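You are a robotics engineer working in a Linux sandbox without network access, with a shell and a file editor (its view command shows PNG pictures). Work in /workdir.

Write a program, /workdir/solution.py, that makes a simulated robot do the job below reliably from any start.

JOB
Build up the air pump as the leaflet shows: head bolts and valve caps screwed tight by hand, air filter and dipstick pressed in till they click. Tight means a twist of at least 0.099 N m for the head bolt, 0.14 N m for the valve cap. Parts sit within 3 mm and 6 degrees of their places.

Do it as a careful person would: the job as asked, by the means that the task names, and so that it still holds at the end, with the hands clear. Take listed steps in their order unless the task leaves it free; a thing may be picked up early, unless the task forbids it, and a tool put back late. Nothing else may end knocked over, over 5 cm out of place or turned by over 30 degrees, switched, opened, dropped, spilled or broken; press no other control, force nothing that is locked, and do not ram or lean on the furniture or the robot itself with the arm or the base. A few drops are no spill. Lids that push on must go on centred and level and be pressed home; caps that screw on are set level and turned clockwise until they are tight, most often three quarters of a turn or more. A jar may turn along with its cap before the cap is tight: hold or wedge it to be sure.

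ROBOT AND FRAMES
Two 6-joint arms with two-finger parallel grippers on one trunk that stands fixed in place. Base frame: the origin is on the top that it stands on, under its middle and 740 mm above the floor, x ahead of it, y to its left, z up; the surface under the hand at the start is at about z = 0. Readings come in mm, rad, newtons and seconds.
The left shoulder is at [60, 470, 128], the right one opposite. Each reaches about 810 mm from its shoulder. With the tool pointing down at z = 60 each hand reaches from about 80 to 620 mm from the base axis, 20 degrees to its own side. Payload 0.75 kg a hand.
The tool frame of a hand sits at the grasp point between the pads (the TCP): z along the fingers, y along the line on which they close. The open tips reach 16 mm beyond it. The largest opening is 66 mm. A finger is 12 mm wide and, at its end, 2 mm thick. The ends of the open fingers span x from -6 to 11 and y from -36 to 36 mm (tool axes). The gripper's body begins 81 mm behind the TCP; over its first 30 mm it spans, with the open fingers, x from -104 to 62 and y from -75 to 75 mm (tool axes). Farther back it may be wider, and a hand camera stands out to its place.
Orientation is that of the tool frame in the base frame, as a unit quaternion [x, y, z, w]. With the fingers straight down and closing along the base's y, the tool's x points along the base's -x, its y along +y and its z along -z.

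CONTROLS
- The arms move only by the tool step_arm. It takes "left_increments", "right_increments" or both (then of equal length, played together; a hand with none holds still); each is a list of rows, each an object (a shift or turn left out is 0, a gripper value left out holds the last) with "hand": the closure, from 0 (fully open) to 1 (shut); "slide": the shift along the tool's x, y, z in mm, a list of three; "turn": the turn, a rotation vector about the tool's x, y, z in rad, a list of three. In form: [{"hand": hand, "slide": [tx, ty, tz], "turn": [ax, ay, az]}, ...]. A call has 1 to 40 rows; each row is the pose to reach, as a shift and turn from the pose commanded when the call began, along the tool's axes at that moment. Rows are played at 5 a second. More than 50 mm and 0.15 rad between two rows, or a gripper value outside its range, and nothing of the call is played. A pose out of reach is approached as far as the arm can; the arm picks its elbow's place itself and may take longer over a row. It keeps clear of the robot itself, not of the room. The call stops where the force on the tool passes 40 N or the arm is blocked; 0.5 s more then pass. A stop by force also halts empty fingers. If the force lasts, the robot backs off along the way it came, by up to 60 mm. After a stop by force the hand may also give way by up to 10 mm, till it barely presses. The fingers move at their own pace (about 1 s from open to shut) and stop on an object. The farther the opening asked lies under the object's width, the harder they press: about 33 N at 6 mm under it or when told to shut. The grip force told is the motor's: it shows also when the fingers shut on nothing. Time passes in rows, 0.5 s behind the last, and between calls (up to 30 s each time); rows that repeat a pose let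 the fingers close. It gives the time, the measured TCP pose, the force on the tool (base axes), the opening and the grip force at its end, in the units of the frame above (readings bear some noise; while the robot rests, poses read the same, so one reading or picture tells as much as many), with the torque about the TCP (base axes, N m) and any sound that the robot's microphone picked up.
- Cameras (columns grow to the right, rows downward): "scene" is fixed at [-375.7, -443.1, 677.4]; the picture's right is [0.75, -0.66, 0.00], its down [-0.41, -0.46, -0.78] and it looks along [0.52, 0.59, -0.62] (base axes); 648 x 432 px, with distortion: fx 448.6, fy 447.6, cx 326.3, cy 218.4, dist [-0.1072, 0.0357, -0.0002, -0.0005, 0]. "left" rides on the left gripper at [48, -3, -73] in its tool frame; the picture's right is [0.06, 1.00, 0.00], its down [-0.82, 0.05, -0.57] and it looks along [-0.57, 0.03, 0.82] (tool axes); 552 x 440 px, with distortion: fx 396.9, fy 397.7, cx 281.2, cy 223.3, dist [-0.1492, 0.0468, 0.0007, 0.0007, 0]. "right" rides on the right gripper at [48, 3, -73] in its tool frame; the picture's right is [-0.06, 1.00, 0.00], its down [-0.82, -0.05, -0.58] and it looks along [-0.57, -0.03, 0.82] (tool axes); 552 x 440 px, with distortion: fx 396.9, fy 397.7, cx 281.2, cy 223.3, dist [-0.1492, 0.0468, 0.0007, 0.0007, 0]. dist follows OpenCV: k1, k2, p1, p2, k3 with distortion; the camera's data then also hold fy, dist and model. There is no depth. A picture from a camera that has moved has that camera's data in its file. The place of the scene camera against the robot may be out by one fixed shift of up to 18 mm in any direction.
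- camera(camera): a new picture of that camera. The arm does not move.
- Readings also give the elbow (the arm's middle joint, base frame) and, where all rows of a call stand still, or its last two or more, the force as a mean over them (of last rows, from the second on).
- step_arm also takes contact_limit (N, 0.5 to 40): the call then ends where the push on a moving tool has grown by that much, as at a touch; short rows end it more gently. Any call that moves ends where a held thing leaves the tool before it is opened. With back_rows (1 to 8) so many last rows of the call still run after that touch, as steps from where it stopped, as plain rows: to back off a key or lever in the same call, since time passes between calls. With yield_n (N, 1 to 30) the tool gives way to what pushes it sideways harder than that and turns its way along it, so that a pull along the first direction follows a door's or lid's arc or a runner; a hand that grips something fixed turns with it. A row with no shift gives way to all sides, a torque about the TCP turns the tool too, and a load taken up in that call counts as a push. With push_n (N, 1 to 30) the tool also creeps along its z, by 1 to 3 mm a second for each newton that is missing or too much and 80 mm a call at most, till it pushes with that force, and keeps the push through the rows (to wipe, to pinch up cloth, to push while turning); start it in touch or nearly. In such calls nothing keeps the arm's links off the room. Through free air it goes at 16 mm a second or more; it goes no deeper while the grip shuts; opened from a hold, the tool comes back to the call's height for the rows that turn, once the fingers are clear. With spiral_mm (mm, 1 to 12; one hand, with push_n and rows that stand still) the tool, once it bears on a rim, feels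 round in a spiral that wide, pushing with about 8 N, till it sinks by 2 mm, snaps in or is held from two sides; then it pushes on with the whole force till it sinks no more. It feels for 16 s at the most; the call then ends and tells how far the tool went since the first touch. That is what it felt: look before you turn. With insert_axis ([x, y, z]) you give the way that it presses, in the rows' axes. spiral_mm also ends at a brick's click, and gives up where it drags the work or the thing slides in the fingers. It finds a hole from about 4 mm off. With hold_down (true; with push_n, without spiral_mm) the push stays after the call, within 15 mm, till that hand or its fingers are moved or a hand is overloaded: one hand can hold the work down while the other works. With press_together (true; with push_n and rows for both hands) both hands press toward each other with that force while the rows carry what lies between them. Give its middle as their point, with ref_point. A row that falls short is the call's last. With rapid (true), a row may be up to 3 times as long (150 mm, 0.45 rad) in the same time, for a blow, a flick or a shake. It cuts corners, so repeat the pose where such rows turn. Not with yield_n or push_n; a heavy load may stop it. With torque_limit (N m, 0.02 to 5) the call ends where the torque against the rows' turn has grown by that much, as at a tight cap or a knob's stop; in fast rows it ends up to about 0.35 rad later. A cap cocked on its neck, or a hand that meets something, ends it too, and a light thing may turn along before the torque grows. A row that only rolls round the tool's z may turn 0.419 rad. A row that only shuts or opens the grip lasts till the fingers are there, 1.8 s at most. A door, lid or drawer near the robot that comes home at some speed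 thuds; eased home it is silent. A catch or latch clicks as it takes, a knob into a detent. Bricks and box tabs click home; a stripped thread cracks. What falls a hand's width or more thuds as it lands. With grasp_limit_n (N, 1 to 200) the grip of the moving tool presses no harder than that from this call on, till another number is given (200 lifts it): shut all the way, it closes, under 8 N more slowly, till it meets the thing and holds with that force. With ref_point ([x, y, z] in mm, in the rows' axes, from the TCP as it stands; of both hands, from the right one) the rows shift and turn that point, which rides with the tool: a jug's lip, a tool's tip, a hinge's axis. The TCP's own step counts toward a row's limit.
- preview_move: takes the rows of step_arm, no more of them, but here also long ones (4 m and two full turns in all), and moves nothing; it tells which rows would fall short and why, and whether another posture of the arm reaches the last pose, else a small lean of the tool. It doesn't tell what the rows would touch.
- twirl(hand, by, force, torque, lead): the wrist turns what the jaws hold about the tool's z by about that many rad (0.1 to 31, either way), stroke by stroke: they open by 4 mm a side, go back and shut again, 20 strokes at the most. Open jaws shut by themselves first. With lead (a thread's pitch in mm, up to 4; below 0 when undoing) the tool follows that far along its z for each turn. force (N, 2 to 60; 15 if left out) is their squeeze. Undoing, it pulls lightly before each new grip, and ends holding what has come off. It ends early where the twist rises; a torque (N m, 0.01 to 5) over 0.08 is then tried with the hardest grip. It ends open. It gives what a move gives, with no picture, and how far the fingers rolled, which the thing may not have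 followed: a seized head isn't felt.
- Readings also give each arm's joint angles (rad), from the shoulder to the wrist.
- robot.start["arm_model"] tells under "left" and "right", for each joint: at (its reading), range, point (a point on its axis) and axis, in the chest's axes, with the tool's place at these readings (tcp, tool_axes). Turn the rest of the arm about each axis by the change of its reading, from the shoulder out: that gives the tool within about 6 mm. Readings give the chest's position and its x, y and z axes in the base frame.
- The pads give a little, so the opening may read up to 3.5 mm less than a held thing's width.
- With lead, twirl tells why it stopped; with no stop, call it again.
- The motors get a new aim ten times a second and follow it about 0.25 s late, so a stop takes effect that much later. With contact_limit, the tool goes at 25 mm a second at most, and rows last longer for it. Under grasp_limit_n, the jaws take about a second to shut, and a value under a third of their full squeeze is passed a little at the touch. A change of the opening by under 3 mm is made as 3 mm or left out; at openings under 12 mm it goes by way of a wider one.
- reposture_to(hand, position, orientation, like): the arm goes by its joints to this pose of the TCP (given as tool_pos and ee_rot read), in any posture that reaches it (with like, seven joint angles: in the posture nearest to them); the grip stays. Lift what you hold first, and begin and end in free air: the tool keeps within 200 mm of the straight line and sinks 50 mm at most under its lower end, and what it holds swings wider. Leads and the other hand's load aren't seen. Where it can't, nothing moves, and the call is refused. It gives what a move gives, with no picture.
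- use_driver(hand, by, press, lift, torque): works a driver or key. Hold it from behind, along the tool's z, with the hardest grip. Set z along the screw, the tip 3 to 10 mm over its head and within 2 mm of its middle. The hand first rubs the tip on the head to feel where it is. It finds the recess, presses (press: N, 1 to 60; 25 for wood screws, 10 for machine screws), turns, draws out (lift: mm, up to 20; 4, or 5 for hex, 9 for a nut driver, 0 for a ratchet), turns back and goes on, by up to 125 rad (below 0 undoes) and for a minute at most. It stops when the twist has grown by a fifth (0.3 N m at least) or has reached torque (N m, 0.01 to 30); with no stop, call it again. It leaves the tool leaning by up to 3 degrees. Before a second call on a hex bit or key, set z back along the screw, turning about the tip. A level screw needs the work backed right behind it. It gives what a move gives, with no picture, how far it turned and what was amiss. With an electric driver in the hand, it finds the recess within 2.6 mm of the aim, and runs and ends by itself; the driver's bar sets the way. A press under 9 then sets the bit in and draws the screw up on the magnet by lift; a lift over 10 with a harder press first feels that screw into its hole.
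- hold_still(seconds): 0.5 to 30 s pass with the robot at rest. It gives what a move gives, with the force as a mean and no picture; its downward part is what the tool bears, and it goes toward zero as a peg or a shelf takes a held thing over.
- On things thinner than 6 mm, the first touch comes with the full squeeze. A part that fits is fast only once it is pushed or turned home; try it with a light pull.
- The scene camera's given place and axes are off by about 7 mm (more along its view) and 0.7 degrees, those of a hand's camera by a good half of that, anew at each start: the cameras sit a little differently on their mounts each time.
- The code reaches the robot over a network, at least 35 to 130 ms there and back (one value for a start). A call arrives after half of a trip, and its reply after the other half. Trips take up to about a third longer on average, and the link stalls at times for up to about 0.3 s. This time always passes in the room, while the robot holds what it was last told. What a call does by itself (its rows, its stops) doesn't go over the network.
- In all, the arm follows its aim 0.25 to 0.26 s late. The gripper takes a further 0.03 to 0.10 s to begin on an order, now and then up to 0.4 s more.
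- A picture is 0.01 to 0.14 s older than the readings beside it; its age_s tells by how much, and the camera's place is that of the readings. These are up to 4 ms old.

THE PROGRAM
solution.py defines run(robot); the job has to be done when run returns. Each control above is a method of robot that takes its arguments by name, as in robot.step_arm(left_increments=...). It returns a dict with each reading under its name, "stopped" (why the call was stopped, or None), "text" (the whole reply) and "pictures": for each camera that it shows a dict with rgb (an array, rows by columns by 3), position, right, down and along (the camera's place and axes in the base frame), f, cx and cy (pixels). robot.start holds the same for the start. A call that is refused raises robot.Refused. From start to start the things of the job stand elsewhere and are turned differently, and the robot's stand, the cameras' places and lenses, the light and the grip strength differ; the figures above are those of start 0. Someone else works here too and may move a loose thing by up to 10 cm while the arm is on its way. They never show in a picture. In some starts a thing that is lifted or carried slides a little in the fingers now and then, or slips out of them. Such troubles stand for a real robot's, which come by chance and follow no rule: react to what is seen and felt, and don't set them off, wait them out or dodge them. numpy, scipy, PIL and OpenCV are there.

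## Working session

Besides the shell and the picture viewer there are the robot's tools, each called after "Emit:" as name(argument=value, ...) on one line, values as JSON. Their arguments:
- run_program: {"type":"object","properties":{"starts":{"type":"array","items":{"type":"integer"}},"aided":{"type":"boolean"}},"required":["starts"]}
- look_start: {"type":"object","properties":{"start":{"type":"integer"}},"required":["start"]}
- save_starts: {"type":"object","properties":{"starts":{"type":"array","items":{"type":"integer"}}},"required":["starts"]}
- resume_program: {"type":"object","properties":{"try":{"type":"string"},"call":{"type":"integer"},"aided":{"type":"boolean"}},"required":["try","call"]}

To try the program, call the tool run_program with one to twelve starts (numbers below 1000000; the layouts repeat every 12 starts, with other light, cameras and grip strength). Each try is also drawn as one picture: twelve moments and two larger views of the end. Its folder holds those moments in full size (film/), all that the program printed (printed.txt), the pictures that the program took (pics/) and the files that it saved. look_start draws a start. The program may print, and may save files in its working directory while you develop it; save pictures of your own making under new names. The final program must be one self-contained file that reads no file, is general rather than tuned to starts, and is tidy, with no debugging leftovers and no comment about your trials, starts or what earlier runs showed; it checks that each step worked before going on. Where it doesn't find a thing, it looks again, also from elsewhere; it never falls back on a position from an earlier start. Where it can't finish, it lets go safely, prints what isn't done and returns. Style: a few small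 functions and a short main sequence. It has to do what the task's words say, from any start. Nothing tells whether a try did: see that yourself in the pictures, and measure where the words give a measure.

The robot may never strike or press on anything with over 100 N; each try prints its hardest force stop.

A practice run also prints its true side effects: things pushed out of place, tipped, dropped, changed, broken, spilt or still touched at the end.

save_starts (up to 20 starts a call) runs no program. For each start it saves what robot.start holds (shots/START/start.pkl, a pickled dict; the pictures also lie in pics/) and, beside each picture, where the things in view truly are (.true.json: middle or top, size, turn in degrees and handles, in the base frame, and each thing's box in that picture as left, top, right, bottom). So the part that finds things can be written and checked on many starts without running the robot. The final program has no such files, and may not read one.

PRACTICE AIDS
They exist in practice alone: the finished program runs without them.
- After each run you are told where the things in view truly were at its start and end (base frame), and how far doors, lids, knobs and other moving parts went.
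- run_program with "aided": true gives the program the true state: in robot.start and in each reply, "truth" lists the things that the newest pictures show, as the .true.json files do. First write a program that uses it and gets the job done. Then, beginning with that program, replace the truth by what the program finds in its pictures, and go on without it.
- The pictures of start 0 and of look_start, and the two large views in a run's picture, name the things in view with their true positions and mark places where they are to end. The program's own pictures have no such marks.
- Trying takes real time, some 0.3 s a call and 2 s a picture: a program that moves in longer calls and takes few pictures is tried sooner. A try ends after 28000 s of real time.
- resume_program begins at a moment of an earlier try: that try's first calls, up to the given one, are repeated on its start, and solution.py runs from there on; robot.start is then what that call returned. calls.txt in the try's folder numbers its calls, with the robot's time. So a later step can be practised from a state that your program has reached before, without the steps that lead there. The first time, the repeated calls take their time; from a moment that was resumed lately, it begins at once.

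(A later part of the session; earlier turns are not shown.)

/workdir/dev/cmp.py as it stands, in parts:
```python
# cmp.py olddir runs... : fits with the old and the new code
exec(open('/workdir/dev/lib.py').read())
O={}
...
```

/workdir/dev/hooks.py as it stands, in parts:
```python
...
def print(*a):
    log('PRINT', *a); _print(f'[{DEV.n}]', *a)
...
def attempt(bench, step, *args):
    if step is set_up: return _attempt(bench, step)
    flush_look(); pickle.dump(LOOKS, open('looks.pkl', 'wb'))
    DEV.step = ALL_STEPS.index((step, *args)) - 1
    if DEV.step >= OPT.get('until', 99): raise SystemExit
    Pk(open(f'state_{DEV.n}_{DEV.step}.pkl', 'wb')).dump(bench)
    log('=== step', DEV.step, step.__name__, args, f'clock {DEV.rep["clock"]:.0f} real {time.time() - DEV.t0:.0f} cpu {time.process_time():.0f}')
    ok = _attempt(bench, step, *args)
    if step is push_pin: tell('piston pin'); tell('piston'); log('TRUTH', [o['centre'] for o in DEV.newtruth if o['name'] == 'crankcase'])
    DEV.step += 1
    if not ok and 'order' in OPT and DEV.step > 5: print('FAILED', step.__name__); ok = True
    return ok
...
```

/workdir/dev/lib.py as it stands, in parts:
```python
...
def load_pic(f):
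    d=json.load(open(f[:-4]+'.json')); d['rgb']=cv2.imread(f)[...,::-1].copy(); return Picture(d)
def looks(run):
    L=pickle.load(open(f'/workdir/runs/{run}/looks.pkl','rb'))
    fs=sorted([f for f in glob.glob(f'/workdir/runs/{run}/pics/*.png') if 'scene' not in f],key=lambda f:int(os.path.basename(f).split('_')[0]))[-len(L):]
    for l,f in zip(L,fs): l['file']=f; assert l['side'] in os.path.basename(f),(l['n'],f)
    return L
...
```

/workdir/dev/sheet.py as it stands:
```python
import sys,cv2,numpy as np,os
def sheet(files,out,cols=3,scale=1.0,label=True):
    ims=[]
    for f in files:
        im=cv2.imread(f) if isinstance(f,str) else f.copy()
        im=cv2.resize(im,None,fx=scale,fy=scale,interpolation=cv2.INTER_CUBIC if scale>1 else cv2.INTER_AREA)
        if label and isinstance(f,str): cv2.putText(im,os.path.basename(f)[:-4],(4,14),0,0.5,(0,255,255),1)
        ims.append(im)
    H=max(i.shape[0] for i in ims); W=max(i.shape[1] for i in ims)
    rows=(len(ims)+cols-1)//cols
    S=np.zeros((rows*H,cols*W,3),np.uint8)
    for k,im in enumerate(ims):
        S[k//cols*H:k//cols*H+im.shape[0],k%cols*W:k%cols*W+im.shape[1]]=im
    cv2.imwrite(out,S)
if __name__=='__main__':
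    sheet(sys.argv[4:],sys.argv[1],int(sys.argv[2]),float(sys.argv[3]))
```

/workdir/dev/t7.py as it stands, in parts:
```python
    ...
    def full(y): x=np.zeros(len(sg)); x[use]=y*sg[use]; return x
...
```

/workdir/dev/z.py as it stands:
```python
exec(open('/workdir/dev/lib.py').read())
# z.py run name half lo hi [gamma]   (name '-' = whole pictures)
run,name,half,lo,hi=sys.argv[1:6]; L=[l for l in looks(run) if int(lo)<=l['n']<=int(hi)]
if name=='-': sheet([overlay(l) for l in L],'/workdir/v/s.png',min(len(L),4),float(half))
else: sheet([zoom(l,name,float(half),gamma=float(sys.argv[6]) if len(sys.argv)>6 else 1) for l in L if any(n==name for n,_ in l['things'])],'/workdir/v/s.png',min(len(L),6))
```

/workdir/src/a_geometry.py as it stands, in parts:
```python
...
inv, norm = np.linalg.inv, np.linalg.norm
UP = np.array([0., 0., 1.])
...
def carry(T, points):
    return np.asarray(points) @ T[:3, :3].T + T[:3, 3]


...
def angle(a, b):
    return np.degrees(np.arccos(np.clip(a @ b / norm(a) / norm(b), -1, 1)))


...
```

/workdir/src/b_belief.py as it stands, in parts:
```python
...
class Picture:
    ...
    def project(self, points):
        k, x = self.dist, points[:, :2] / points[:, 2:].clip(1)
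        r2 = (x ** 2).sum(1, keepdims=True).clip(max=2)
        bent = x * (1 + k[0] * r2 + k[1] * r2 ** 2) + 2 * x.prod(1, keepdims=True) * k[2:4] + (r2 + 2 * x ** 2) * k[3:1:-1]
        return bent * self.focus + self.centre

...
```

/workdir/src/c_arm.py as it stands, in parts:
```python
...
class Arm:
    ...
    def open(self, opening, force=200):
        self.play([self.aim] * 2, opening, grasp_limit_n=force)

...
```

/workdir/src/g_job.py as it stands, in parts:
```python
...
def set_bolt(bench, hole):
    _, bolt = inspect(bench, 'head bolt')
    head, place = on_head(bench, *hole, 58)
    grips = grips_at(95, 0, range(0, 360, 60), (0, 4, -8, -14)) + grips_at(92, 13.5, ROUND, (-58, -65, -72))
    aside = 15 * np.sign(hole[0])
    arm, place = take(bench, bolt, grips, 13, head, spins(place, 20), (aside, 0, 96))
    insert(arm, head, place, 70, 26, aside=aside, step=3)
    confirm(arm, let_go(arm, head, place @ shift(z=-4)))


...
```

```bash
cd /workdir; awk -F'[][]' '$2>=736 && $2<=800' runs/042_start31/log.txt | grep -v "track loose [^c]\|track on" | cut -c1-150 | sed 's/head bolt/b/'
```

```text
[736] r 3 b [  54.91 -181.41   30.74] z [0.03 0.61] yaw 60 lag [-0.06 -0.30  3.61] F [ 0.00  0.00 -2.00] M 0.01 w 12.0 24.8
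[737] r 3 b [  54.99 -180.58   35.47] z [-0.15  0.22] yaw 60 lag [ 0.14 -0.63  2.81] F [ 0.00  0.00 -4.00] M 0.01 w 12.0 25.6
[741] r 22 b [-35.73 -22.32 165.96] z [-0.26 -0.00] yaw 119 lag [-1.16  0.04 -0.85] F [1.00 1.00 0.00] M -0.03 w 12.0 25.1
[742] r 2 b [-36.11 -22.10 152.58] z [-0.14  0.28] yaw 119 lag [-0.95 -0.66  1.43] F [ 2.00 11.00  4.00] M -0.04 w 12.0 24.8
[743]   track held b 0.68 moved [-0.41  0.89 -0.29] at [ 2.82 -0.12 95.00] r[-89.90 155.76  -0.10]
[743]   track loose crankcase 0.67 moved [-0.67  0.11 -0.10] at [150.45  51.28   0.10] r[ 0.10  0.03 -0.01]
[744] r 6 b [-30.18 -21.15 147.77] z [ 0.00 -0.24] yaw 119 lag [ 1.40 -0.68  0.06] F [ 0.00 10.00  3.00] M -0.05 w 12.0 25.1
[745] r 5 b [-25.70 -20.65 144.60] z [ 0.13 -0.34] yaw 119 lag [ 1.14 -1.39  0.26] F [ 1.00 11.00  3.00] M -0.05 w 12.0 24.6
[746] r 4 b [-24.24 -21.37 141.55] z [-0.13 -0.18] yaw 120 lag [ 1.80 -1.56  0.25] F [ 1.00 11.00  4.00] M 0.01 w 12.0 25.2
[747] r 2 b [-22.77 -23.11 141.01] z [0.05 0.10] yaw 120 lag [ 1.07 -0.59  0.12] F [ 0.00 -0.00 -2.00] M -0.04 w 12.0 24.6
[748]   track held b 0.69 moved [ 0.61 -0.87 -0.07] at [ 3.89 -0.23 95.06] r[  89.91 -155.54   -0.44]
[748]   track loose crankcase 0.70 moved [-0.30  0.08 -0.02] at [150.44  51.30   0.09] r[0.08 0.04 0.00]
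[749] r 3 b [-21.04 -22.39 137.44] z [-0.41  0.45] yaw 120 lag [-1.63 -1.17 -0.49] F [ 2.00 11.00  3.00] M -0.00 w 12.0 24.8
[750] r 3 b [-22.69 -21.76 133.49] z [0.07 0.05] yaw 120 lag [-1.30 -1.32  0.52] F [ 0.00 10.00  3.00] M -0.02 w 12.0 24.8
[751] r 3 b [-22.41 -21.95 131.18] z [-0.01  0.12] yaw 120 lag [-1.50 -1.50  0.15] F [ 1.00 11.00  3.00] M 0.01 w 12.0 25.5
[752]   track held b 0.70 moved [ 0.18 -0.36 -0.01] at [ 4.29 -0.21 95.06] r[  89.86 -155.33   -0.62]
[752]   track loose crankcase 0.70 moved [-0.41 -0.23 -0.03] at [150.42  51.29   0.08] r[0.07 0.04 0.01]
[753] r 1 b [-21.95 -22.47 131.35] z [-0.16  0.28] yaw 120 lag [-0.62 -0.33 -0.26] F [1.00 9.00 1.00] M -0.01 w 12.0 24.8
[754] r 3 b [-22.12 -22.05 128.15] z [-0.14  0.28] yaw 120 lag [ 0.10 -0.53  0.21] F [ 1.00 10.00  3.00] M -0.04 w 12.0 24.5
[755] r 3 b [-20.37 -22.03 125.32] z [-0.23  0.06] yaw 120 lag [-1.50 -0.39  0.01] F [ 2.00 10.00  3.00] M -0.01 w 12.0 24.9
[756] r 3 b [-19.88 -22.61 122.72] z [-0.21  0.06] yaw 120 lag [-2.99  0.09 -0.39] F [1.00 9.00 3.00] M -0.02 w 12.0 24.9
[757] r 3 b [-20.28 -22.69 118.62] z [-0.18  0.07] yaw 120 lag [-3.89  0.21  0.72] F [ 2.00 11.00  3.00] M -0.00 w 12.0 25.1
[758] r 3 b [-20.36 -23.51 116.91] z [-0.12 -0.09] yaw 120 lag [-4.96  1.32 -0.58] F [ 2.00 10.00  2.00] M 0.01 w 12.0 24.9
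[759] r 3 b [-21.46 -22.63 114.02] z [-0.01 -0.13] yaw 120 lag [-5.02  1.07 -0.68] F [1.00 8.00 2.00] M -0.00 w 12.0 25.0
[760] r 3 b [-21.57 -23.14 111.77] z [0.11 0.06] yaw 120 lag [-5.50  1.42 -1.39] F [ 2.00 10.00  2.00] M -0.01 w 12.0 24.8
[761] r 3 b [-21.82 -23.04 109.27] z [0.12 0.07] yaw 119 lag [-5.69  1.54 -1.89] F [3.00 9.00 2.00] M -0.02 w 12.0 25.2
[762] r 3 b [-21.56 -21.90 105.63] z [ 0.02 -0.13] yaw 120 lag [-6.04  0.90 -1.29] F [ 2.00 10.00  2.00] M -0.03 w 12.0 25.2
[763] r 3 b [-22.19 -21.51 102.32] z [ 0.03 -0.12] yaw 119 lag [-5.78  0.40 -0.99] F [ 1.00 10.00  1.00] M -0.00 w 12.0 25.2
[764] r 3 b [-22.50 -22.10  99.87] z [0.15 0.07] yaw 120 lag [-5.70  0.36 -1.50] F [1.00 6.00 0.00] M -0.02 w 12.0 24.5
[765] r 3 b [-23.12 -22.26  96.59] z [0.22 0.18] yaw 120 lag [-5.31  0.24 -1.20] F [2.00 9.00 3.00] M -0.02 w 12.0 25.1
[766] r 3 b [-22.92 -22.35  92.70] z [-0.04 -0.06] yaw 120 lag [-4.94  0.65 -0.40] F [ 1.00 10.00  2.00] M -0.05 w 12.0 25.3
[767] r 3 b [-23.13 -22.14  90.40] z [-0.03 -0.06] yaw 120 lag [-4.51  0.55 -1.10] F [1.00 8.00 2.00] M -0.03 w 12.0 25.0
[768] r 3 b [-23.30 -22.01  88.02] z [ 0.07 -0.13] yaw 120 lag [-4.16  0.54 -1.70] F [1.00 9.00 2.00] M 0.01 w 12.0 24.5
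[769] r 3 b [-22.95 -22.46  84.82] z [0.03 0.03] yaw 120 lag [-4.07  0.70 -1.51] F [1.00 9.00 2.00] M -0.02 w 12.0 25.0
[770] r 3 b [-22.84 -22.52  79.94] z [ 0.14 -0.03] yaw 120 lag [-4.17  0.93  0.39] F [ 2.00 10.00  2.00] M 0.03 w 12.0 25.2
[771] r 3 b [-22.88 -23.09  80.44] z [0.10 0.13] yaw 120 lag [-4.00  1.31 -3.11] F [ 0.00  1.00 -1.00] M 0.03 w 12.0 24.6
[772] r 3 b [-23.15 -22.62  80.54] z [ 0.14 -0.03] yaw 120 lag [-3.68  1.24 -6.21] F [1.00 5.00 1.00] M -0.00 w 12.0 25.4
[773] r 3 b [-22.99 -22.63  75.22] z [0.05 0.04] yaw 120 lag [-3.43  1.22 -3.91] F [1.00 5.00 1.00] M 0.04 w 12.0 25.0
[774] r 3 b [-22.79 -22.42  70.92] z [0.05 0.04] yaw 120 lag [-3.41  1.05 -2.62] F [2.00 6.00 0.00] M 0.02 w 12.0 25.0
[775] r 3 b [-22.69 -22.06  69.20] z [-0.00 -0.06] yaw 120 lag [-3.31  0.88 -3.92] F [1.00 6.00 0.00] M -0.00 w 12.0 25.7
[776] r 3 b [-22.79 -22.51  65.22] z [0.06 0.04] yaw 120 lag [-3.24  1.11 -2.92] F [-0.00 -2.00 -2.00] M -0.01 w 12.0 24.7
[777] r 3 b [-22.34 -22.37  65.18] z [-0.10  0.01] yaw 120 lag [-3.34  1.04 -5.92] F [-0.00  3.00  1.00] M -0.02 w 12.0 25.7
[778] r 3 b [-22.12 -21.86  62.29] z [-0.10  0.01] yaw 120 lag [-3.48  0.58 -6.02] F [0.00 0.00 0.00] M 0.01 w 12.0 24.6
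[779] r 3 b [-22.12 -21.86  61.89] z [-0.09  0.01] yaw 120 lag [-3.42  0.34 -8.62] F [-0.00 -1.00  1.00] M 0.03 w 12.0 24.9
[780] r 1 b [-21.91 -21.85  61.29] z [-0.10  0.01] yaw 120 lag [-0.20  0.00  0.60] F [-0.00  1.00 -3.00] M 0.01 w 12.0 24.8
[781]   track held b 0.62 moved [ 0.01 -0.02 -0.06] at [ 4.32 -0.22 95.12] r[  89.73 -155.23   -0.80]
[781]   track loose crankcase 0.66 moved [-0.53 -0.68 -0.22] at [150.21  51.10   0.04] r[ 0.09 -0.02 -0.01]
[782] r 3 b [-21.29 -21.44  71.25] z [-0.07  0.16] yaw 120 lag [-1.27 -0.99  0.32] F [ 0.00  2.00 -3.00] M -0.02 w 12.0 25.3
[783] r 3 b [-20.93 -21.96  81.40] z [-0.16 -0.20] yaw 120 lag [-1.99 -0.47  0.12] F [-0.00  2.00 -3.00] M 0.02 w 12.0 25.1
[784] r 3 b [-20.88 -22.63  93.68] z [-0.17 -0.20] yaw 120 lag [-2.65  0.12 -2.18] F [-2.00 -7.00 -3.00] M -0.02 w 12.0 25.0
[785] r 3 b [-20.49 -22.34 103.24] z [-0.25 -0.28] yaw 120 lag [-3.54  0.10 -1.78] F [-2.00 -6.00 -4.00] M -0.01 w 12.0 25.4
[786] r 3 b [-21.59 -22.56 113.78] z [-0.07 -0.13] yaw 120 lag [-3.50  0.25 -2.29] F [-0.00 -8.00 -3.00] M -0.03 w 12.0 25.0
[787] r 3 b [-21.21 -23.23 124.06] z [-0.10 -0.12] yaw 120 lag [-4.03  0.99 -2.89] F [-1.00 -9.00 -3.00] M 0.01 w 12.0 25.3
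[788] r 3 b [-21.29 -22.55 129.16] z [-0.07 -0.02] yaw 120 lag [-4.36  0.52 -2.41] F [-0.00 -8.00 -4.00] M 0.02 w 12.0 24.9
[789] r 3 b [-21.23 -23.13 133.66] z [-0.19  0.30] yaw 120 lag [-4.55  0.59 -3.37] F [-1.00 -8.00 -4.00] M -0.02 w 12.0 24.8
[790] r 3 b [-21.79 -22.32 134.91] z [0.05 0.29] yaw 120 lag [-4.71 -0.12 -1.56] F [-0.00  0.00  1.00] M 0.00 w 12.0 25.6
[791] r 3 b [-21.82 -22.40 139.28] z [0.02 0.03] yaw 120 lag [-4.79  0.25 -2.96] F [-2.00 -8.00 -4.00] M -0.03 w 12.0 25.4
[793] r 2 b [-37.58 -22.82 153.68] z [-0.10 -0.07] yaw 120 lag [0.58 0.73 0.36] F [-1.00 -9.00 -6.00] M -0.01 w 12.0 25.2
[794]   track held b 0.65 moved [0.50 0.92 0.03] at [ 3.77 -1.12 95.08] r[  90.30 -155.60   -1.23]
[794]   track loose crankcase 0.72 moved [-0.74 -0.14 -0.07] at [150.14  51.08   0.05] r[ 0.10 -0.03 -0.02]
[795] r 6 b [-28.82 -20.65 147.00] z [-0.45 -0.32] yaw 120 lag [ 0.35 -2.15  1.73] F [-1.00 -6.00 -3.00] M -0.02 w 12.0 25.2
[796] r 5 b [-25.50 -22.22 144.20] z [-0.10 -0.02] yaw 120 lag [ 0.42 -1.72  1.63] F [-0.00  0.00 -2.00] M 0.00 w 12.0 25.2
[797] r 3 b [-24.64 -21.19 140.11] z [-0.02 -0.20] yaw 120 lag [ 1.17 -2.36  2.73] F [ 0.00 10.00  3.00] M 0.00 w 12.0 24.7
[798]   track held b 0.66 moved [ 0.04 -0.16 -0.01] at [ 3.93 -1.08 95.09] r[  90.24 -155.53   -1.28]
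[798]   track loose crankcase 0.73 moved [ 0.07 -0.07 -0.06] at [150.14  51.07   0.05] r[ 0.10 -0.03 -0.01]
[799] r 3 b [-22.26 -22.24 136.39] z [-0.06  0.01] yaw 120 lag [-1.68 -0.11 -0.02] F [ 1.00 10.00  3.00] M -0.01 w 12.0 25.3
[800] r 3 b [-21.89 -20.50 134.07] z [-0.06 -0.25] yaw 120 lag [-2.05 -1.35 -0.72] F [ 1.00 11.00  3.00] M -0.02 w 12.0 25.1
```

```bash
cd /workdir; awk -F'[][]' '$2>=288 && $2<=338' runs/042_start26/log.txt | grep -v "track loose [^c]\|track on piston 0" | cut -c1-150 | sed 's/piston pin/p/'
```

```text
[288] r 2 p [ -1.11 -36.20  82.13] z [ 0.03 57.30] yaw 91 lag [ 0.80 -0.05 -0.44] F [-1.00 -5.00  1.00] M 0.04 w 8.6 27.0
[289]   track held p 0.74 moved [-0.01 -0.03 -0.07] at [-9.34 -0.00 17.01] r[ 42.91 -43.66 -82.40]
[289]   track loose crankcase 0.68 moved [-0.11  0.06 -0.02] at [154.04  60.83  -0.01] r[0.04 0.02 1.13]
[290] r 1 p [ -2.06 -35.82  81.89] z [-0.03 57.30] yaw 91 lag [ 1.59 -0.23 -0.06] F [ 2.00  5.00 -2.00] M -0.00 w 8.6 27.1
[291] r 1 p [ -1.97 -35.80  82.03] z [-0.13 57.30] yaw 91 lag [ 2.60 -0.33 -0.06] F [-0.00  2.00 -2.00] M 0.03 w 8.6 27.1
[292] r 1 p [  0.93 -36.54  82.04] z [ 0.52 57.30] yaw 90 lag [ 0.83  0.17 -0.24] F [ 0.00 -2.00 -2.00] M -0.01 w 8.6 27.2
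[293] r 1 p [ -0.00 -36.07  82.92] z [-0.07 57.30] yaw 91 lag [ 0.77  0.09 -1.12] F [-0.00  1.00 -0.00] M 0.04 w 8.6 26.9
[294] r 1 p [  0.44 -34.62  84.19] z [-0.06 57.30] yaw 91 lag [ 0.14 -1.27 -2.88] F [1.00 2.00 2.00] M -0.00 w 8.6 26.9
[295] r 1 p [ -0.34 -35.97  80.64] z [-0.11 57.30] yaw 91 lag [ 0.26 -0.90 -0.90] F [0.00 1.00 1.00] M -0.02 w 8.6 26.8
[296] r 3 p [ -0.21 -34.78  81.17] z [-0.22 57.30] yaw 91 lag [-0.21  0.30  0.07] F [-1.00 -4.00 -1.00] M -0.04 w 8.6 27.6
[297] r 3 p [ -0.81 -33.13  81.32] z [-0.19 57.30] yaw 91 lag [0.37 0.18 0.30] F [-1.00 -3.00  2.00] M 0.08 w 8.6 27.1
[298] r 3 p [  0.71 -32.50  81.09] z [ 0.29 57.30] yaw 90 lag [-0.88  0.97  0.74] F [-1.00 -4.00  1.00] M -0.02 w 8.6 26.8
[299] r 3 p [  0.18 -30.56  81.64] z [ 0.36 57.30] yaw 90 lag [-0.74  0.56  0.63] F [-1.00 -5.00  0.00] M -0.02 w 8.6 26.7
[300] r 3 p [ -1.29 -28.37  82.75] z [-0.09 57.30] yaw 91 lag [ 0.54 -0.04 -0.29] F [-1.00 -4.00 -1.00] M 0.02 w 8.6 26.8
[301] r 3 p [ -1.26 -27.28  82.60] z [-0.17 57.30] yaw 91 lag [ 0.87  0.38 -0.45] F [-2.00 -4.00 -0.00] M -0.03 w 8.6 27.2
[302] r 3 p [ -0.43 -25.76  82.05] z [-0.20 57.30] yaw 91 lag [ 0.47  0.29 -0.24] F [-1.00 -5.00  1.00] M -0.00 w 8.6 26.6
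[303] r 3 p [ -0.23 -23.55  81.88] z [-0.10 57.30] yaw 91 lag [ 0.35 -0.43 -0.07] F [-1.00 -5.00 -1.00] M -0.01 w 8.6 27.2
[304] r 3 p [  0.01 -22.23  82.44] z [ 0.01 57.30] yaw 91 lag [ 0.15 -0.24 -0.59] F [-1.00 -3.00  1.00] M 0.02 w 8.6 26.8
[305] r 3 p [ -0.00 -21.42  82.35] z [ 0.19 57.30] yaw 90 lag [ 0.26  0.46 -0.60] F [-1.00 -5.00  2.00] M 0.06 w 8.6 26.8
[306] r 3 p [  0.12 -20.53  82.16] z [ 0.19 57.30] yaw 90 lag [ 0.18  1.06 -0.45] F [-2.00 -6.00  2.00] M 0.01 w 8.6 26.8
[307] r 3 p [ -0.00 -18.22  82.22] z [ 0.13 57.30] yaw 91 lag [ 0.29  0.27 -0.55] F [-2.00 -6.00  1.00] M -0.01 w 8.6 27.1
[308] r 3 p [ -0.57 -17.31  82.28] z [-0.01 57.30] yaw 91 lag [ 0.80  0.86 -0.66] F [-1.00 -4.00  1.00] M 0.01 w 8.6 27.2
[309] r 3 p [ -0.53 -15.58  82.17] z [-0.21 57.30] yaw 91 lag [ 0.92  0.65 -0.51] F [-1.00 -5.00  1.00] M -0.01 w 8.6 27.2
[310] r 3 p [ -0.46 -14.10  82.14] z [-0.09 57.30] yaw 91 lag [ 1.02  0.65 -0.51] F [-0.00 -5.00  1.00] M -0.00 w 8.6 27.3
[311] r 3 p [ -0.47 -12.29  82.17] z [ 0.01 57.30] yaw 91 lag [ 1.22  0.34 -0.51] F [-1.00 -5.00  2.00] M -0.00 w 8.6 26.6
[312] r 3 p [ -0.58 -10.66  82.01] z [-0.17 57.30] yaw 91 lag [ 1.46  0.25 -0.30] F [-1.00 -6.00  2.00] M -0.01 w 8.6 27.0
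[313]   track held p 0.66 moved [-0.00 -0.04  0.03] at [-9.33 -0.00 16.97] r[ 42.92 -43.68 -82.37]
[313]   track loose crankcase 0.72 moved [ 0.01  0.08 -0.04] at [154.05  60.88  -0.02] r[0.04 0.02 1.16]
[314] r 1 tcp [ -0.75 -28.04  90.88] z [ 0.45 32.49] yaw 91 lag [ 0.56 -0.51 -0.61] F [-1.00 -4.00 -1.00] M -0.01 w 8.6 27.0
[315] r 2 tcp [ -0.37 -28.14  90.88] z [ 0.47 32.43] yaw 91 lag [ 0.16 -0.41 -0.61] F [-1.00 -2.00 -0.00] M -0.03 w 20.6 0.1
[316] r 6 tcp [ -2.17 -62.36  90.54] z [ 0.45 32.24] yaw 91 lag [ 1.30 -1.21 -0.41] F [ 1.00  6.00 -0.00] M 0.04 w 20.6 0.0
[317]   track loose crankcase 0.64 moved [-0.01 -0.15 -0.21] at [154.05  60.87  -0.05] r[0.05 0.02 1.16]
[317]   track on p 0.58 moved [-0.17 -0.00 -0.04] at [ -0.16 -11.50  81.96] r[-89.84   0.18  -0.18]
[317] SITS p True [-0.16 -0.00 -0.04] 0.3
[317] === step 2 push_pin () clock 386 real 519 cpu 65
[319] r 4 tcp [ -0.85 -67.00  92.47] z [-0.33 40.73] yaw 92 lag [ 0.87 -0.19 -2.03] F [ 1.00  5.00 -2.00] M -0.00 w 20.6 0.1
[320]   track loose crankcase 0.55 moved [0.00 0.00 0.00] at [154.05  60.87  -0.05] r[0.05 0.02 1.16]
[320]   track loose crankcase 0.55 moved [-0.01  0.28  0.01] at [154.08  60.91  -0.05] r[0.06 0.03 1.14]
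[320]   track on p 0.50 moved [-0.02  0.02 -0.01] at [ -0.17 -11.48  81.96] r[-89.80   0.20  -0.20]
[321] r 2 tcp [  0.63 -67.75  92.80] z [ 0.10 40.78] yaw 91 lag [-0.63  0.31 -2.33] F [ 0.00  4.00 -2.00] M 0.05 w 0.0 0.0
[322] r 3 tcp [  0.35 -64.76  89.70] z [-0.03 40.73] yaw 91 lag [0.10 1.00 1.81] F [-1.00 -3.00  1.00] M 0.03 w 0.0 0.1
[323] r 3 tcp [  0.47 -60.27  90.25] z [-0.12 40.52] yaw 91 lag [-0.14  0.60  1.59] F [-1.00 -4.00 -0.00] M -0.01 w 0.0 0.0
[324] r 3 tcp [ -0.66 -56.82  89.36] z [-0.15 40.45] yaw 91 lag [0.85 1.20 2.49] F [-1.00 -3.00  0.00] M 0.01 w 0.0 0.1
[325] r 3 tcp [  0.23 -51.82  90.17] z [ 0.12 40.50] yaw 91 lag [0.22 0.20 2.17] F [-2.00 -3.00  0.00] M 0.01 w 0.0 0.1
[326] r 3 tcp [  1.03 -47.90  89.91] z [-0.18 40.58] yaw 91 lag [-0.56  0.30  2.47] F [-1.00 -3.00  0.00] M -0.03 w 0.0 0.0
[327] r 3 tcp [ -1.03 -44.31  90.52] z [-0.24 40.52] yaw 91 lag [0.99 0.80 2.02] F [-1.00 -4.00  0.00] M -0.01 w 0.0 0.2
[328] r 3 tcp [  0.15 -40.03  90.24] z [-0.04 40.52] yaw 91 lag [0.28 0.49 2.33] F [-1.00 -4.00  1.00] M -0.00 w 0.0 0.2
[329] r 3 tcp [  0.62 -36.31  90.16] z [-0.12 40.53] yaw 91 lag [-0.20  0.79  2.43] F [-1.00 -4.00  1.00] M -0.01 w 0.0 0.0
[330] r 3 tcp [  0.40 -33.40  89.07] z [-0.06 40.53] yaw 91 lag [-0.18  0.96  3.53] F [-1.00 -4.00  0.00] M -0.03 w 0.0 0.1
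[331] r 3 tcp [  0.78 -30.68  90.97] z [ 0.32 40.48] yaw 91 lag [-0.71  0.26  2.28] F [-0.00 -4.00 -0.00] M 0.00 w 0.0 0.0
[332] r 3 tcp [  0.49 -28.95  90.59] z [ 0.20 40.41] yaw 91 lag [-0.77  0.56  2.49] F [-1.00 -4.00  0.00] M -0.01 w 0.0 0.1
[333] r 1 tcp [ -1.19 -27.42  91.28] z [-0.12 40.72] yaw 91 lag [ 0.88 -0.42  1.79] F [-1.00 -3.00  1.00] M -0.01 w 0.0 0.0
[334] r 11 tcp [ -2.81 -57.61  92.42] z [-0.16 40.52] yaw 91 lag [ 2.48 -0.32  0.46] F [ 2.00  5.00 -2.00] M 0.01 w 0.0 0.0
[337] r 3 tcp [  1.28 -49.05 112.02] z [ 0.11 36.76] yaw 91 lag [-1.76  1.02  1.89] F [-1.00 -4.00  0.00] M -0.03 w 53.4 1.6
[338]   track loose crankcase 0.75 moved [ 0.23  0.01 -0.19] at [154.11  60.92  -0.07] r[0.06 0.03 1.16]
[338] TRUTH []
[338] === step 3 fit_barrel () clock 410 real 536 cpu 67
```

```bash
cd /workdir; for r in 24 26 28; do echo "## $r"; grep "track loose crankcase" runs/042_start$r/log.txt | awk -F'[][]' '$2<=500 {split($6,a," "); if ((a[2]-p)^2>1) print $2, $6, $8; p=a[2]}' | tr '\n' ';'; echo; done; awk -F'[][]' '$2>=250 && $2<=287' runs/042_start26/log.txt | grep -v "track loose [^c]\|track on piston 0" | cut -c1-150 | sed 's/piston pin/p/'
```

```text
## 24
9 154.76  51.84   0.00 -0.00 -0.00  0.14;44 152.27  49.68  -0.00  0.00 -0.01  0.44;241 156.13  51.17   0.01  0.00 -0.03  0.10;248 155.96  49.22   0.01  0.01 -0.03 -0.03;271 155.39  56.43   0.02  0.03 -0.02  0.78;279 156.59  58.60   0.01  0.03 -0.01  0.42;285 155.98  57.21   0.01  0.06 -0.02  0.85;
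## 26
9 148.35  53.61   0.00 -0.00 -0.00  1.83;44 152.18  50.11  -0.00 0.00 0.00 0.20;271 154.05  60.72  -0.01 0.01 0.02 1.10;
## 28
9 161.37  50.12   0.00 -0.00  0.00  0.20;
[250] r 1 p [ -0.62 -35.88  81.24] z [ 0.10 57.30] yaw 89 lag [ 1.20 -1.39 -0.75] F [2.00 5.00 0.00] M 0.01 w 8.4 26.9
[251] r 1 p [ -1.44 -36.24  81.67] z [-0.43 57.30] yaw 89 lag [ 2.28 -1.07 -0.61] F [-0.00 -1.00 -4.00] M -0.01 w 8.4 27.2
[252] r 1 p [  0.73 -36.59  81.63] z [-0.00 57.30] yaw 89 lag [ 1.17 -0.60 -0.39] F [-0.00  1.00 -2.00] M -0.04 w 8.4 26.9
[253] r 1 p [  0.27 -35.88  82.44] z [ 0.09 57.30] yaw 89 lag [ 1.17 -0.90 -0.94] F [ 1.00 -0.00 -2.00] M 0.02 w 8.4 26.6
[254] r 3 p [ -1.28 -34.02  81.77] z [-0.03 57.30] yaw 89 lag [ 1.51 -0.30  0.69] F [-1.00 -4.00  0.00] M -0.01 w 8.4 26.6
[255] r 3 p [ -1.14 -33.35  81.49] z [-0.18 57.30] yaw 89 lag [1.90 0.52 0.93] F [-1.00 -6.00  0.00] M -0.01 w 8.4 27.0
[256] r 3 p [  0.17 -33.41  80.55] z [-0.02 57.30] yaw 89 lag [1.10 2.02 1.89] F [-2.00 -9.00  0.00] M 0.02 w 8.4 26.5
[257] r 3 p [  0.12 -33.39  79.28] z [-0.07 57.29] yaw 89 lag [1.08 3.40 3.66] F [ -2.00 -11.00   2.00] M 0.03 w 8.4 27.2
[258] r 4 p [  0.33 -33.32  79.33] z [-0.09 57.29] yaw 89 lag [0.87 4.75 4.94] F [ -2.00 -14.00  -1.00] M 0.04 w 8.4 27.0
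[259] r 4 p [  0.89 -31.67  80.14] z [-0.01 57.30] yaw 89 lag [0.32 4.58 5.58] F [ -2.00 -12.00  -0.00] M 0.07 w 8.4 26.9
[260] r 4 p [  1.06 -30.40  81.01] z [ 0.00 57.30] yaw 89 lag [-0.16  4.84  5.77] F [ -2.00 -13.00   2.00] M 0.06 w 8.4 26.7
[261] r 3 p [  1.21 -29.57  81.96] z [ 0.37 57.30] yaw 88 lag [-0.74  5.54  5.30] F [ -2.00 -15.00   1.00] M 0.03 w 8.4 27.4
[262] r 3 p [  1.81 -28.36  82.19] z [ 0.31 57.30] yaw 89 lag [-1.88  5.83  5.09] F [ -2.00 -16.00   1.00] M 0.00 w 8.6 27.2
[263] r 3 p [  2.02 -27.17  81.98] z [ 0.27 57.30] yaw 89 lag [-3.00  6.13  5.30] F [ -2.00 -15.00   1.00] M 0.03 w 8.6 27.4
[264] r 4 p [  1.82 -26.01  82.10] z [ 0.18 57.30] yaw 89 lag [-3.83  6.44  5.10] F [ -1.00 -15.00   1.00] M 0.02 w 8.6 26.7
[265] r 3 p [  1.41 -24.21  82.60] z [ 0.18 57.30] yaw 89 lag [-4.34  6.13  4.58] F [ -1.00 -14.00   1.00] M 0.03 w 8.6 26.9
[266] r 3 p [  1.52 -23.37  82.65] z [ 0.06 57.30] yaw 89 lag [-5.20  6.82  4.36] F [ -2.00 -16.00   1.00] M 0.02 w 8.6 27.3
[267] r 3 p [  1.50 -21.23  83.13] z [-0.06 57.30] yaw 89 lag [-5.97  6.21  3.70] F [ -1.00 -15.00   1.00] M 0.02 w 8.6 27.2
[268] r 3 p [  1.46 -19.95  82.72] z [ 0.39 57.30] yaw 88 lag [-6.54  6.41  3.58] F [ -2.00 -16.00   2.00] M -0.03 w 8.6 27.3
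[269] r 3 p [  1.49 -19.26  82.39] z [ 0.09 57.30] yaw 89 lag [-7.33  7.22  3.62] F [ -1.00 -15.00   3.00] M 0.05 w 8.6 27.0
[270] r 1 p [  1.47 -19.04  82.34] z [ 0.00 57.30] yaw 89 lag [ 0.00 -0.20  0.10] F [ 1.00  4.00 -1.00] M 0.01 w 8.6 27.2
[271]   track held p 0.74 moved [ 0.00 -0.97 -1.76] at [-9.73  0.06 16.98] r[ 43.85 -44.99 -82.53]
[271]   track loose crankcase 0.17 moved [0.00 0.00 0.00] at [153.82  49.57  -0.01] r[0.00 0.02 0.05]
[271]   track loose crankcase 0.75 moved [ 0.23 11.27 -0.01] at [154.05  60.72  -0.01] r[0.01 0.02 1.10]
[272] r 3 p [  0.43 -34.22  80.89] z [ 1.07 57.22] yaw 89 lag [ 0.16 -2.01  0.33] F [ 1.00  5.00 -1.00] M 0.03 w 8.6 27.8
[273] r 3 p [ -0.42 -39.06  81.84] z [ 0.41 57.27] yaw 90 lag [ 0.70 -0.72 -0.10] F [ 2.00  4.00 -0.00] M 0.01 w 8.6 27.3
[274] r 3 p [ -0.03 -42.40  82.81] z [ 0.56 57.29] yaw 90 lag [ 0.44 -0.44 -1.11] F [ 0.00  5.00 -2.00] M -0.04 w 8.6 27.5
[275] r 1 p [ -0.83 -42.82  82.86] z [ 0.32 57.30] yaw 90 lag [ 1.15 -0.81 -1.47] F [ 0.00  6.00 -2.00] M 0.04 w 8.6 27.2
[277] r 3 p [ -1.76 -67.33  82.14] z [ 0.03 57.30] yaw 90 lag [ 0.74 -0.64 -0.06] F [ 1.00  4.00 -1.00] M 0.01 w 8.6 27.2
[278]   track held p 0.70 moved [ 0.08 -0.12 -0.22] at [-9.51 -0.01 17.10] r[ 43.14 -43.92 -82.48]
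[278]   track loose crankcase 0.61 moved [ 0.00  0.17 -0.03] at [154.01  60.85  -0.01] r[0.02 0.01 1.13]
[279] r 3 p [ -0.02 -61.97  81.77] z [ 0.47 57.30] yaw 90 lag [-0.90  0.79 -0.01] F [-1.00 -4.00  0.00] M -0.02 w 8.6 27.1
[280] r 3 p [  0.26 -56.75  81.22] z [ 0.29 57.30] yaw 90 lag [-1.45  0.15  0.53] F [-2.00 -4.00 -0.00] M 0.01 w 8.6 26.7
[281] r 3 p [ -0.49 -53.78  81.85] z [-0.07 57.30] yaw 91 lag [-1.14  0.22  0.30] F [-2.00 -4.00 -1.00] M -0.01 w 8.6 26.8
[282] r 3 p [ -0.57 -51.68  81.04] z [-0.09 57.30] yaw 91 lag [-1.06  1.12  1.10] F [-1.00 -4.00  0.00] M -0.03 w 8.6 27.3
[283] r 2 p [  0.11 -49.78  81.67] z [ 0.00 57.30] yaw 91 lag [-1.68  0.60  0.93] F [-2.00 -4.00 -2.00] M 0.01 w 8.6 26.8
[284]   track held p 0.73 moved [ 0.00 -0.16  0.05] at [-9.40 -0.02 16.97] r[ 43.10 -43.85 -82.37]
[284]   track loose crankcase 0.72 moved [ 0.11 -0.03  0.01] at [154.06  60.82  -0.01] r[0.03 0.02 1.12]
[285] r 3 p [ -0.41 -45.14  81.42] z [-0.10 57.30] yaw 91 lag [0.38 0.49 0.12] F [-1.00 -5.00 -0.00] M -0.01 w 8.6 26.8
[286] r 3 p [  0.40 -40.74  82.33] z [ 0.04 57.30] yaw 91 lag [-0.34 -0.26 -0.58] F [-1.00 -4.00 -1.00] M 0.01 w 8.6 26.8
[287] r 3 p [ -0.13 -37.53  81.83] z [ 0.04 57.30] yaw 91 lag [-0.14 -0.47 -0.13] F [-1.00 -4.00 -0.00] M -0.03 w 8.6 27.0
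```

```bash
cd /workdir; grep "PRINT\|EXAMINE\|CHOICE\|CAND" runs/042_start32/log.txt | awk -F'[][]' '$2>=200 && $2<=425' | cut -c1-150;  awk -F'[][]' '$2>=333 && $2<=347' runs/042_start32/log.txt | grep -v "track loose [^p]\|preview" | cut -c1-160; python3 dev/z.py 042_start32 - 0.7 312 345
```

```text
[216] CHOICE right ['14.9/-6/30', '15.0/-6/30', '5.2/10/30', '15.0/12/30']
[243] PRINT start_pin: the piston pin has slipped out
[299] CAND piston pin 0.63@4,-140,5 0.52@26,-112,5 0.50@247,266,21 0.46@10,-137,21 0.42@4,-149,21 0.42@248,302,21 0.39@284,-85,5 0.37@292,-28,21 0.36@
[316] EXAMINE piston pin True [   4.55 -139.22    4.90] tilt 90 toward 10
[333] CHOICE right ['2.1/93/15', '15.0/95/15', '5.1/10/15', '15.0/12/15']
[346] PRINT start_pin: the fingers do not get to the piston pin
[370] CHOICE right ['0.8/-92/15', '15.0/-93/15', '5.1/10/15', '15.0/11/15']
[382] PRINT start_pin: the fingers do not get to the piston pin
[406] CHOICE right ['2.0/93/15', '15.0/95/15', '5.1/10/15', '15.0/11/15']
[419] PRINT start_pin: the fingers do not get to the piston pin
[333] CHOICE right ['2.1/93/15', '15.0/95/15', '5.1/10/15', '15.0/12/15']
[335] r 22 tcp [-111.51 -170.94   79.93] z [-16.93   0.66] yaw 179 lag [-0.80 -1.29 -1.49] F [ 0.00  4.00 -1.00] M -0.05 w 66.0 0.1
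[336] r 6 tcp [-124.44 -185.10   73.63] z [-14.68  -2.46] yaw -170 lag [-1.44 -1.39 -1.30] F [ 1.00  5.00 -1.00] M -0.03 w 66.0 0.0
[337]   track loose piston pin 0.69 moved [-0.44  1.13  0.05] at [   4.49 -140.02    4.89] r[64.19 76.68 76.68]
[339] r 3 tcp [-132.37 -188.13   44.91] z [-14.10  -2.43] yaw -170 lag [-0.91 -0.18 -1.68] F [-0.00  1.00  2.00] M 0.01 w 66.0 0.1
[340]   track loose piston pin 0.70 moved [-0.19  0.43  0.08] at [   4.44 -139.99    4.89] r[64.29 76.54 76.54]
[341] r 2 tcp [-132.81 -189.38   43.34] z [-14.00  -2.31] yaw -170 lag [-0.31  0.72 -0.18] F [0.00 1.00 2.00] M 0.05 w 26.0 0.1
[342] r 3 tcp [-133.73 -188.38   35.04] z [-14.34  -2.80] yaw -170 lag [ 0.54 -0.27 -1.59] F [0.00 1.00 2.00] M 0.04 w 26.0 0.1
[343] r 3 tcp [-133.95 -188.16   28.65] z [-14.38  -2.67] yaw -170 lag [ 0.64 -0.35 -1.86] F [-1.00  1.00  2.00] M 0.04 w 26.0 0.0
[344] r 3 tcp [-134.33 -188.85   24.18] z [-14.89  -2.57] yaw -170 lag [ 0.97  0.35 -1.48] F [-0.00  0.00  5.00] M 0.04 w 25.8 0.0
[345] r 3 tcp [-134.37 -188.74   24.07] z [-15.02  -2.45] yaw -170 lag [ 1.33  0.65 -3.71] F [ 1.00 -4.00 11.00] M 0.06 w 25.5 0.0
[346] r 1 tcp [-135.68 -190.33   24.55] z [-15.44  -2.88] yaw -170 lag [ 1.30  1.60 -0.40] F [ 0.00 -0.00 -0.00] M -0.01 w 26.0 0.1
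[346] PRINT start_pin: the fingers do not get to the piston pin
[347] r 1 tcp [-136.22 -190.73   24.70] z [-15.39  -3.22] yaw -170 lag [ 0.60  0.40 -0.10] F [-0.00  2.00 -2.00] M 0.00 w 26.0 0.1
```

View /workdir/v/s.png

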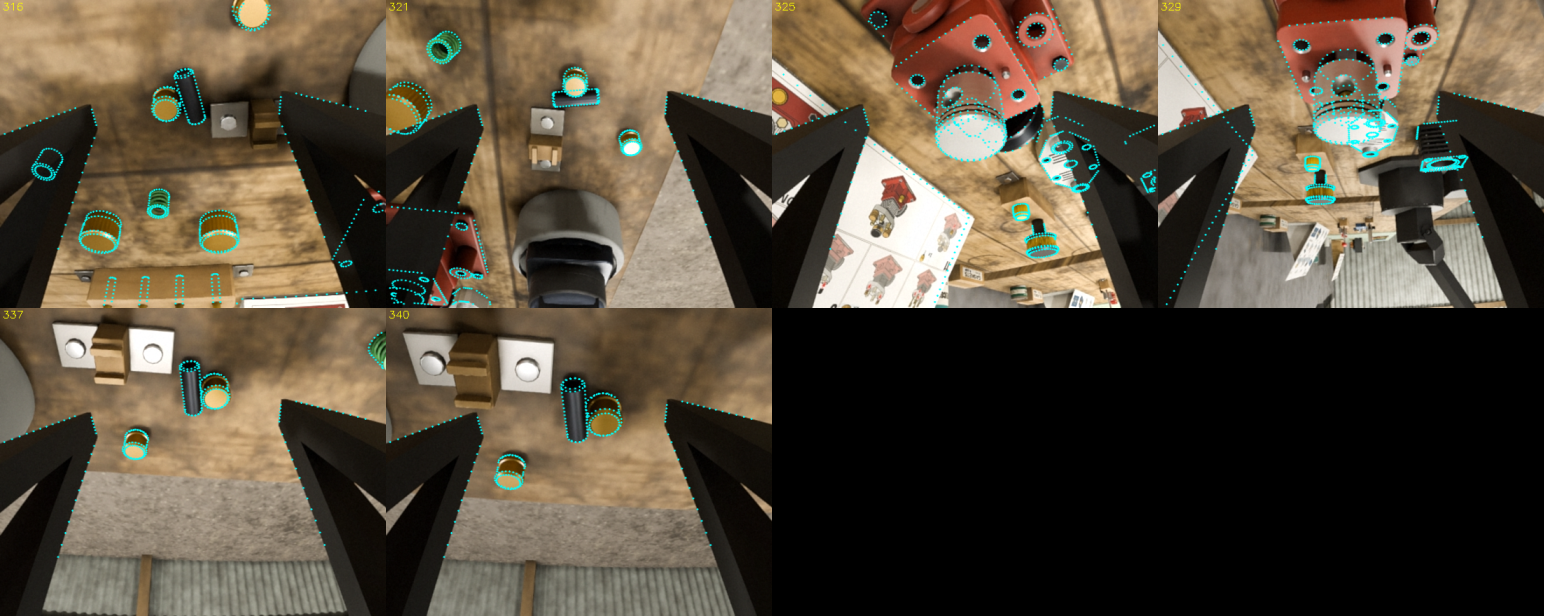

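```bash
cd /workdir; cat > /tmp/t.py <<'E'
exec(open('/workdir/dev/lib.py').read())
def ortho(l,c,z,half=50,k=4):
    pic=load_pic(l['file']); u,v=np.meshgrid(np.arange(2*half*k)/k-half,half-np.arange(2*half*k)/k)
    P=np.c_[u.ravel()+c[0],v.ravel()+c[1],np.full(u.size,z)]
    px=pic.project(carry(inv(l['cam']),P)).reshape(*u.shape,2).astype(np.float32)
    im=cv2.remap(pic.rgb[...,::-1],px,None,cv2.INTER_CUBIC)
    for g in range(-half,half+1,10):
        for h in range(-half,half+1,10): cv2.circle(im,((g+half)*k,(half-h)*k),2 if g or h else 4,(255,255,0),-1)
    cv2.putText(im,f"{l['n']} z{z}",(3,14),0,.5,(0,255,255)); return im
L={l['n']:l for l in looks('042_start32')}
cr=[T for n,T in L[340]['things'] if n=='cradle'][0][:2,3]; print(cr)
racks=sorted([T[:2,3] for n,T in L[316]['things'] if n in('rack','stand')],key=lambda p:p[1]); print(racks)
ims=[ortho(L[n],cr,3) for n in (321,340)]
def best(p,lo=0):
    c=[(angle(np.r_[p,0]-l['cam'][:3,3],-UP),n) for n,l in L.items() if n>60 and angle(np.r_[p,0]-l['cam'][:3,3],l['cam'][:3,2])<27]
    return L[min(c)[1]]
for p,d in ((racks[0],-20),(racks[3],20),(racks[4],-20),(racks[5],20)):
    ims.append(ortho(best(p+(0,d)),p,3))
sheet(ims,'/workdir/v/s.png',3)
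E
python3 /tmp/t.py
```

```text
[ 22.93 -99.61]
[array([ 207.26, -240.79]), array([ 207.61, -204.79]), array([ 207.27, -168.73]), array([ 208.01, -132.19]), array([221.41, 272.63]), array([221.94, 334.58])]
```

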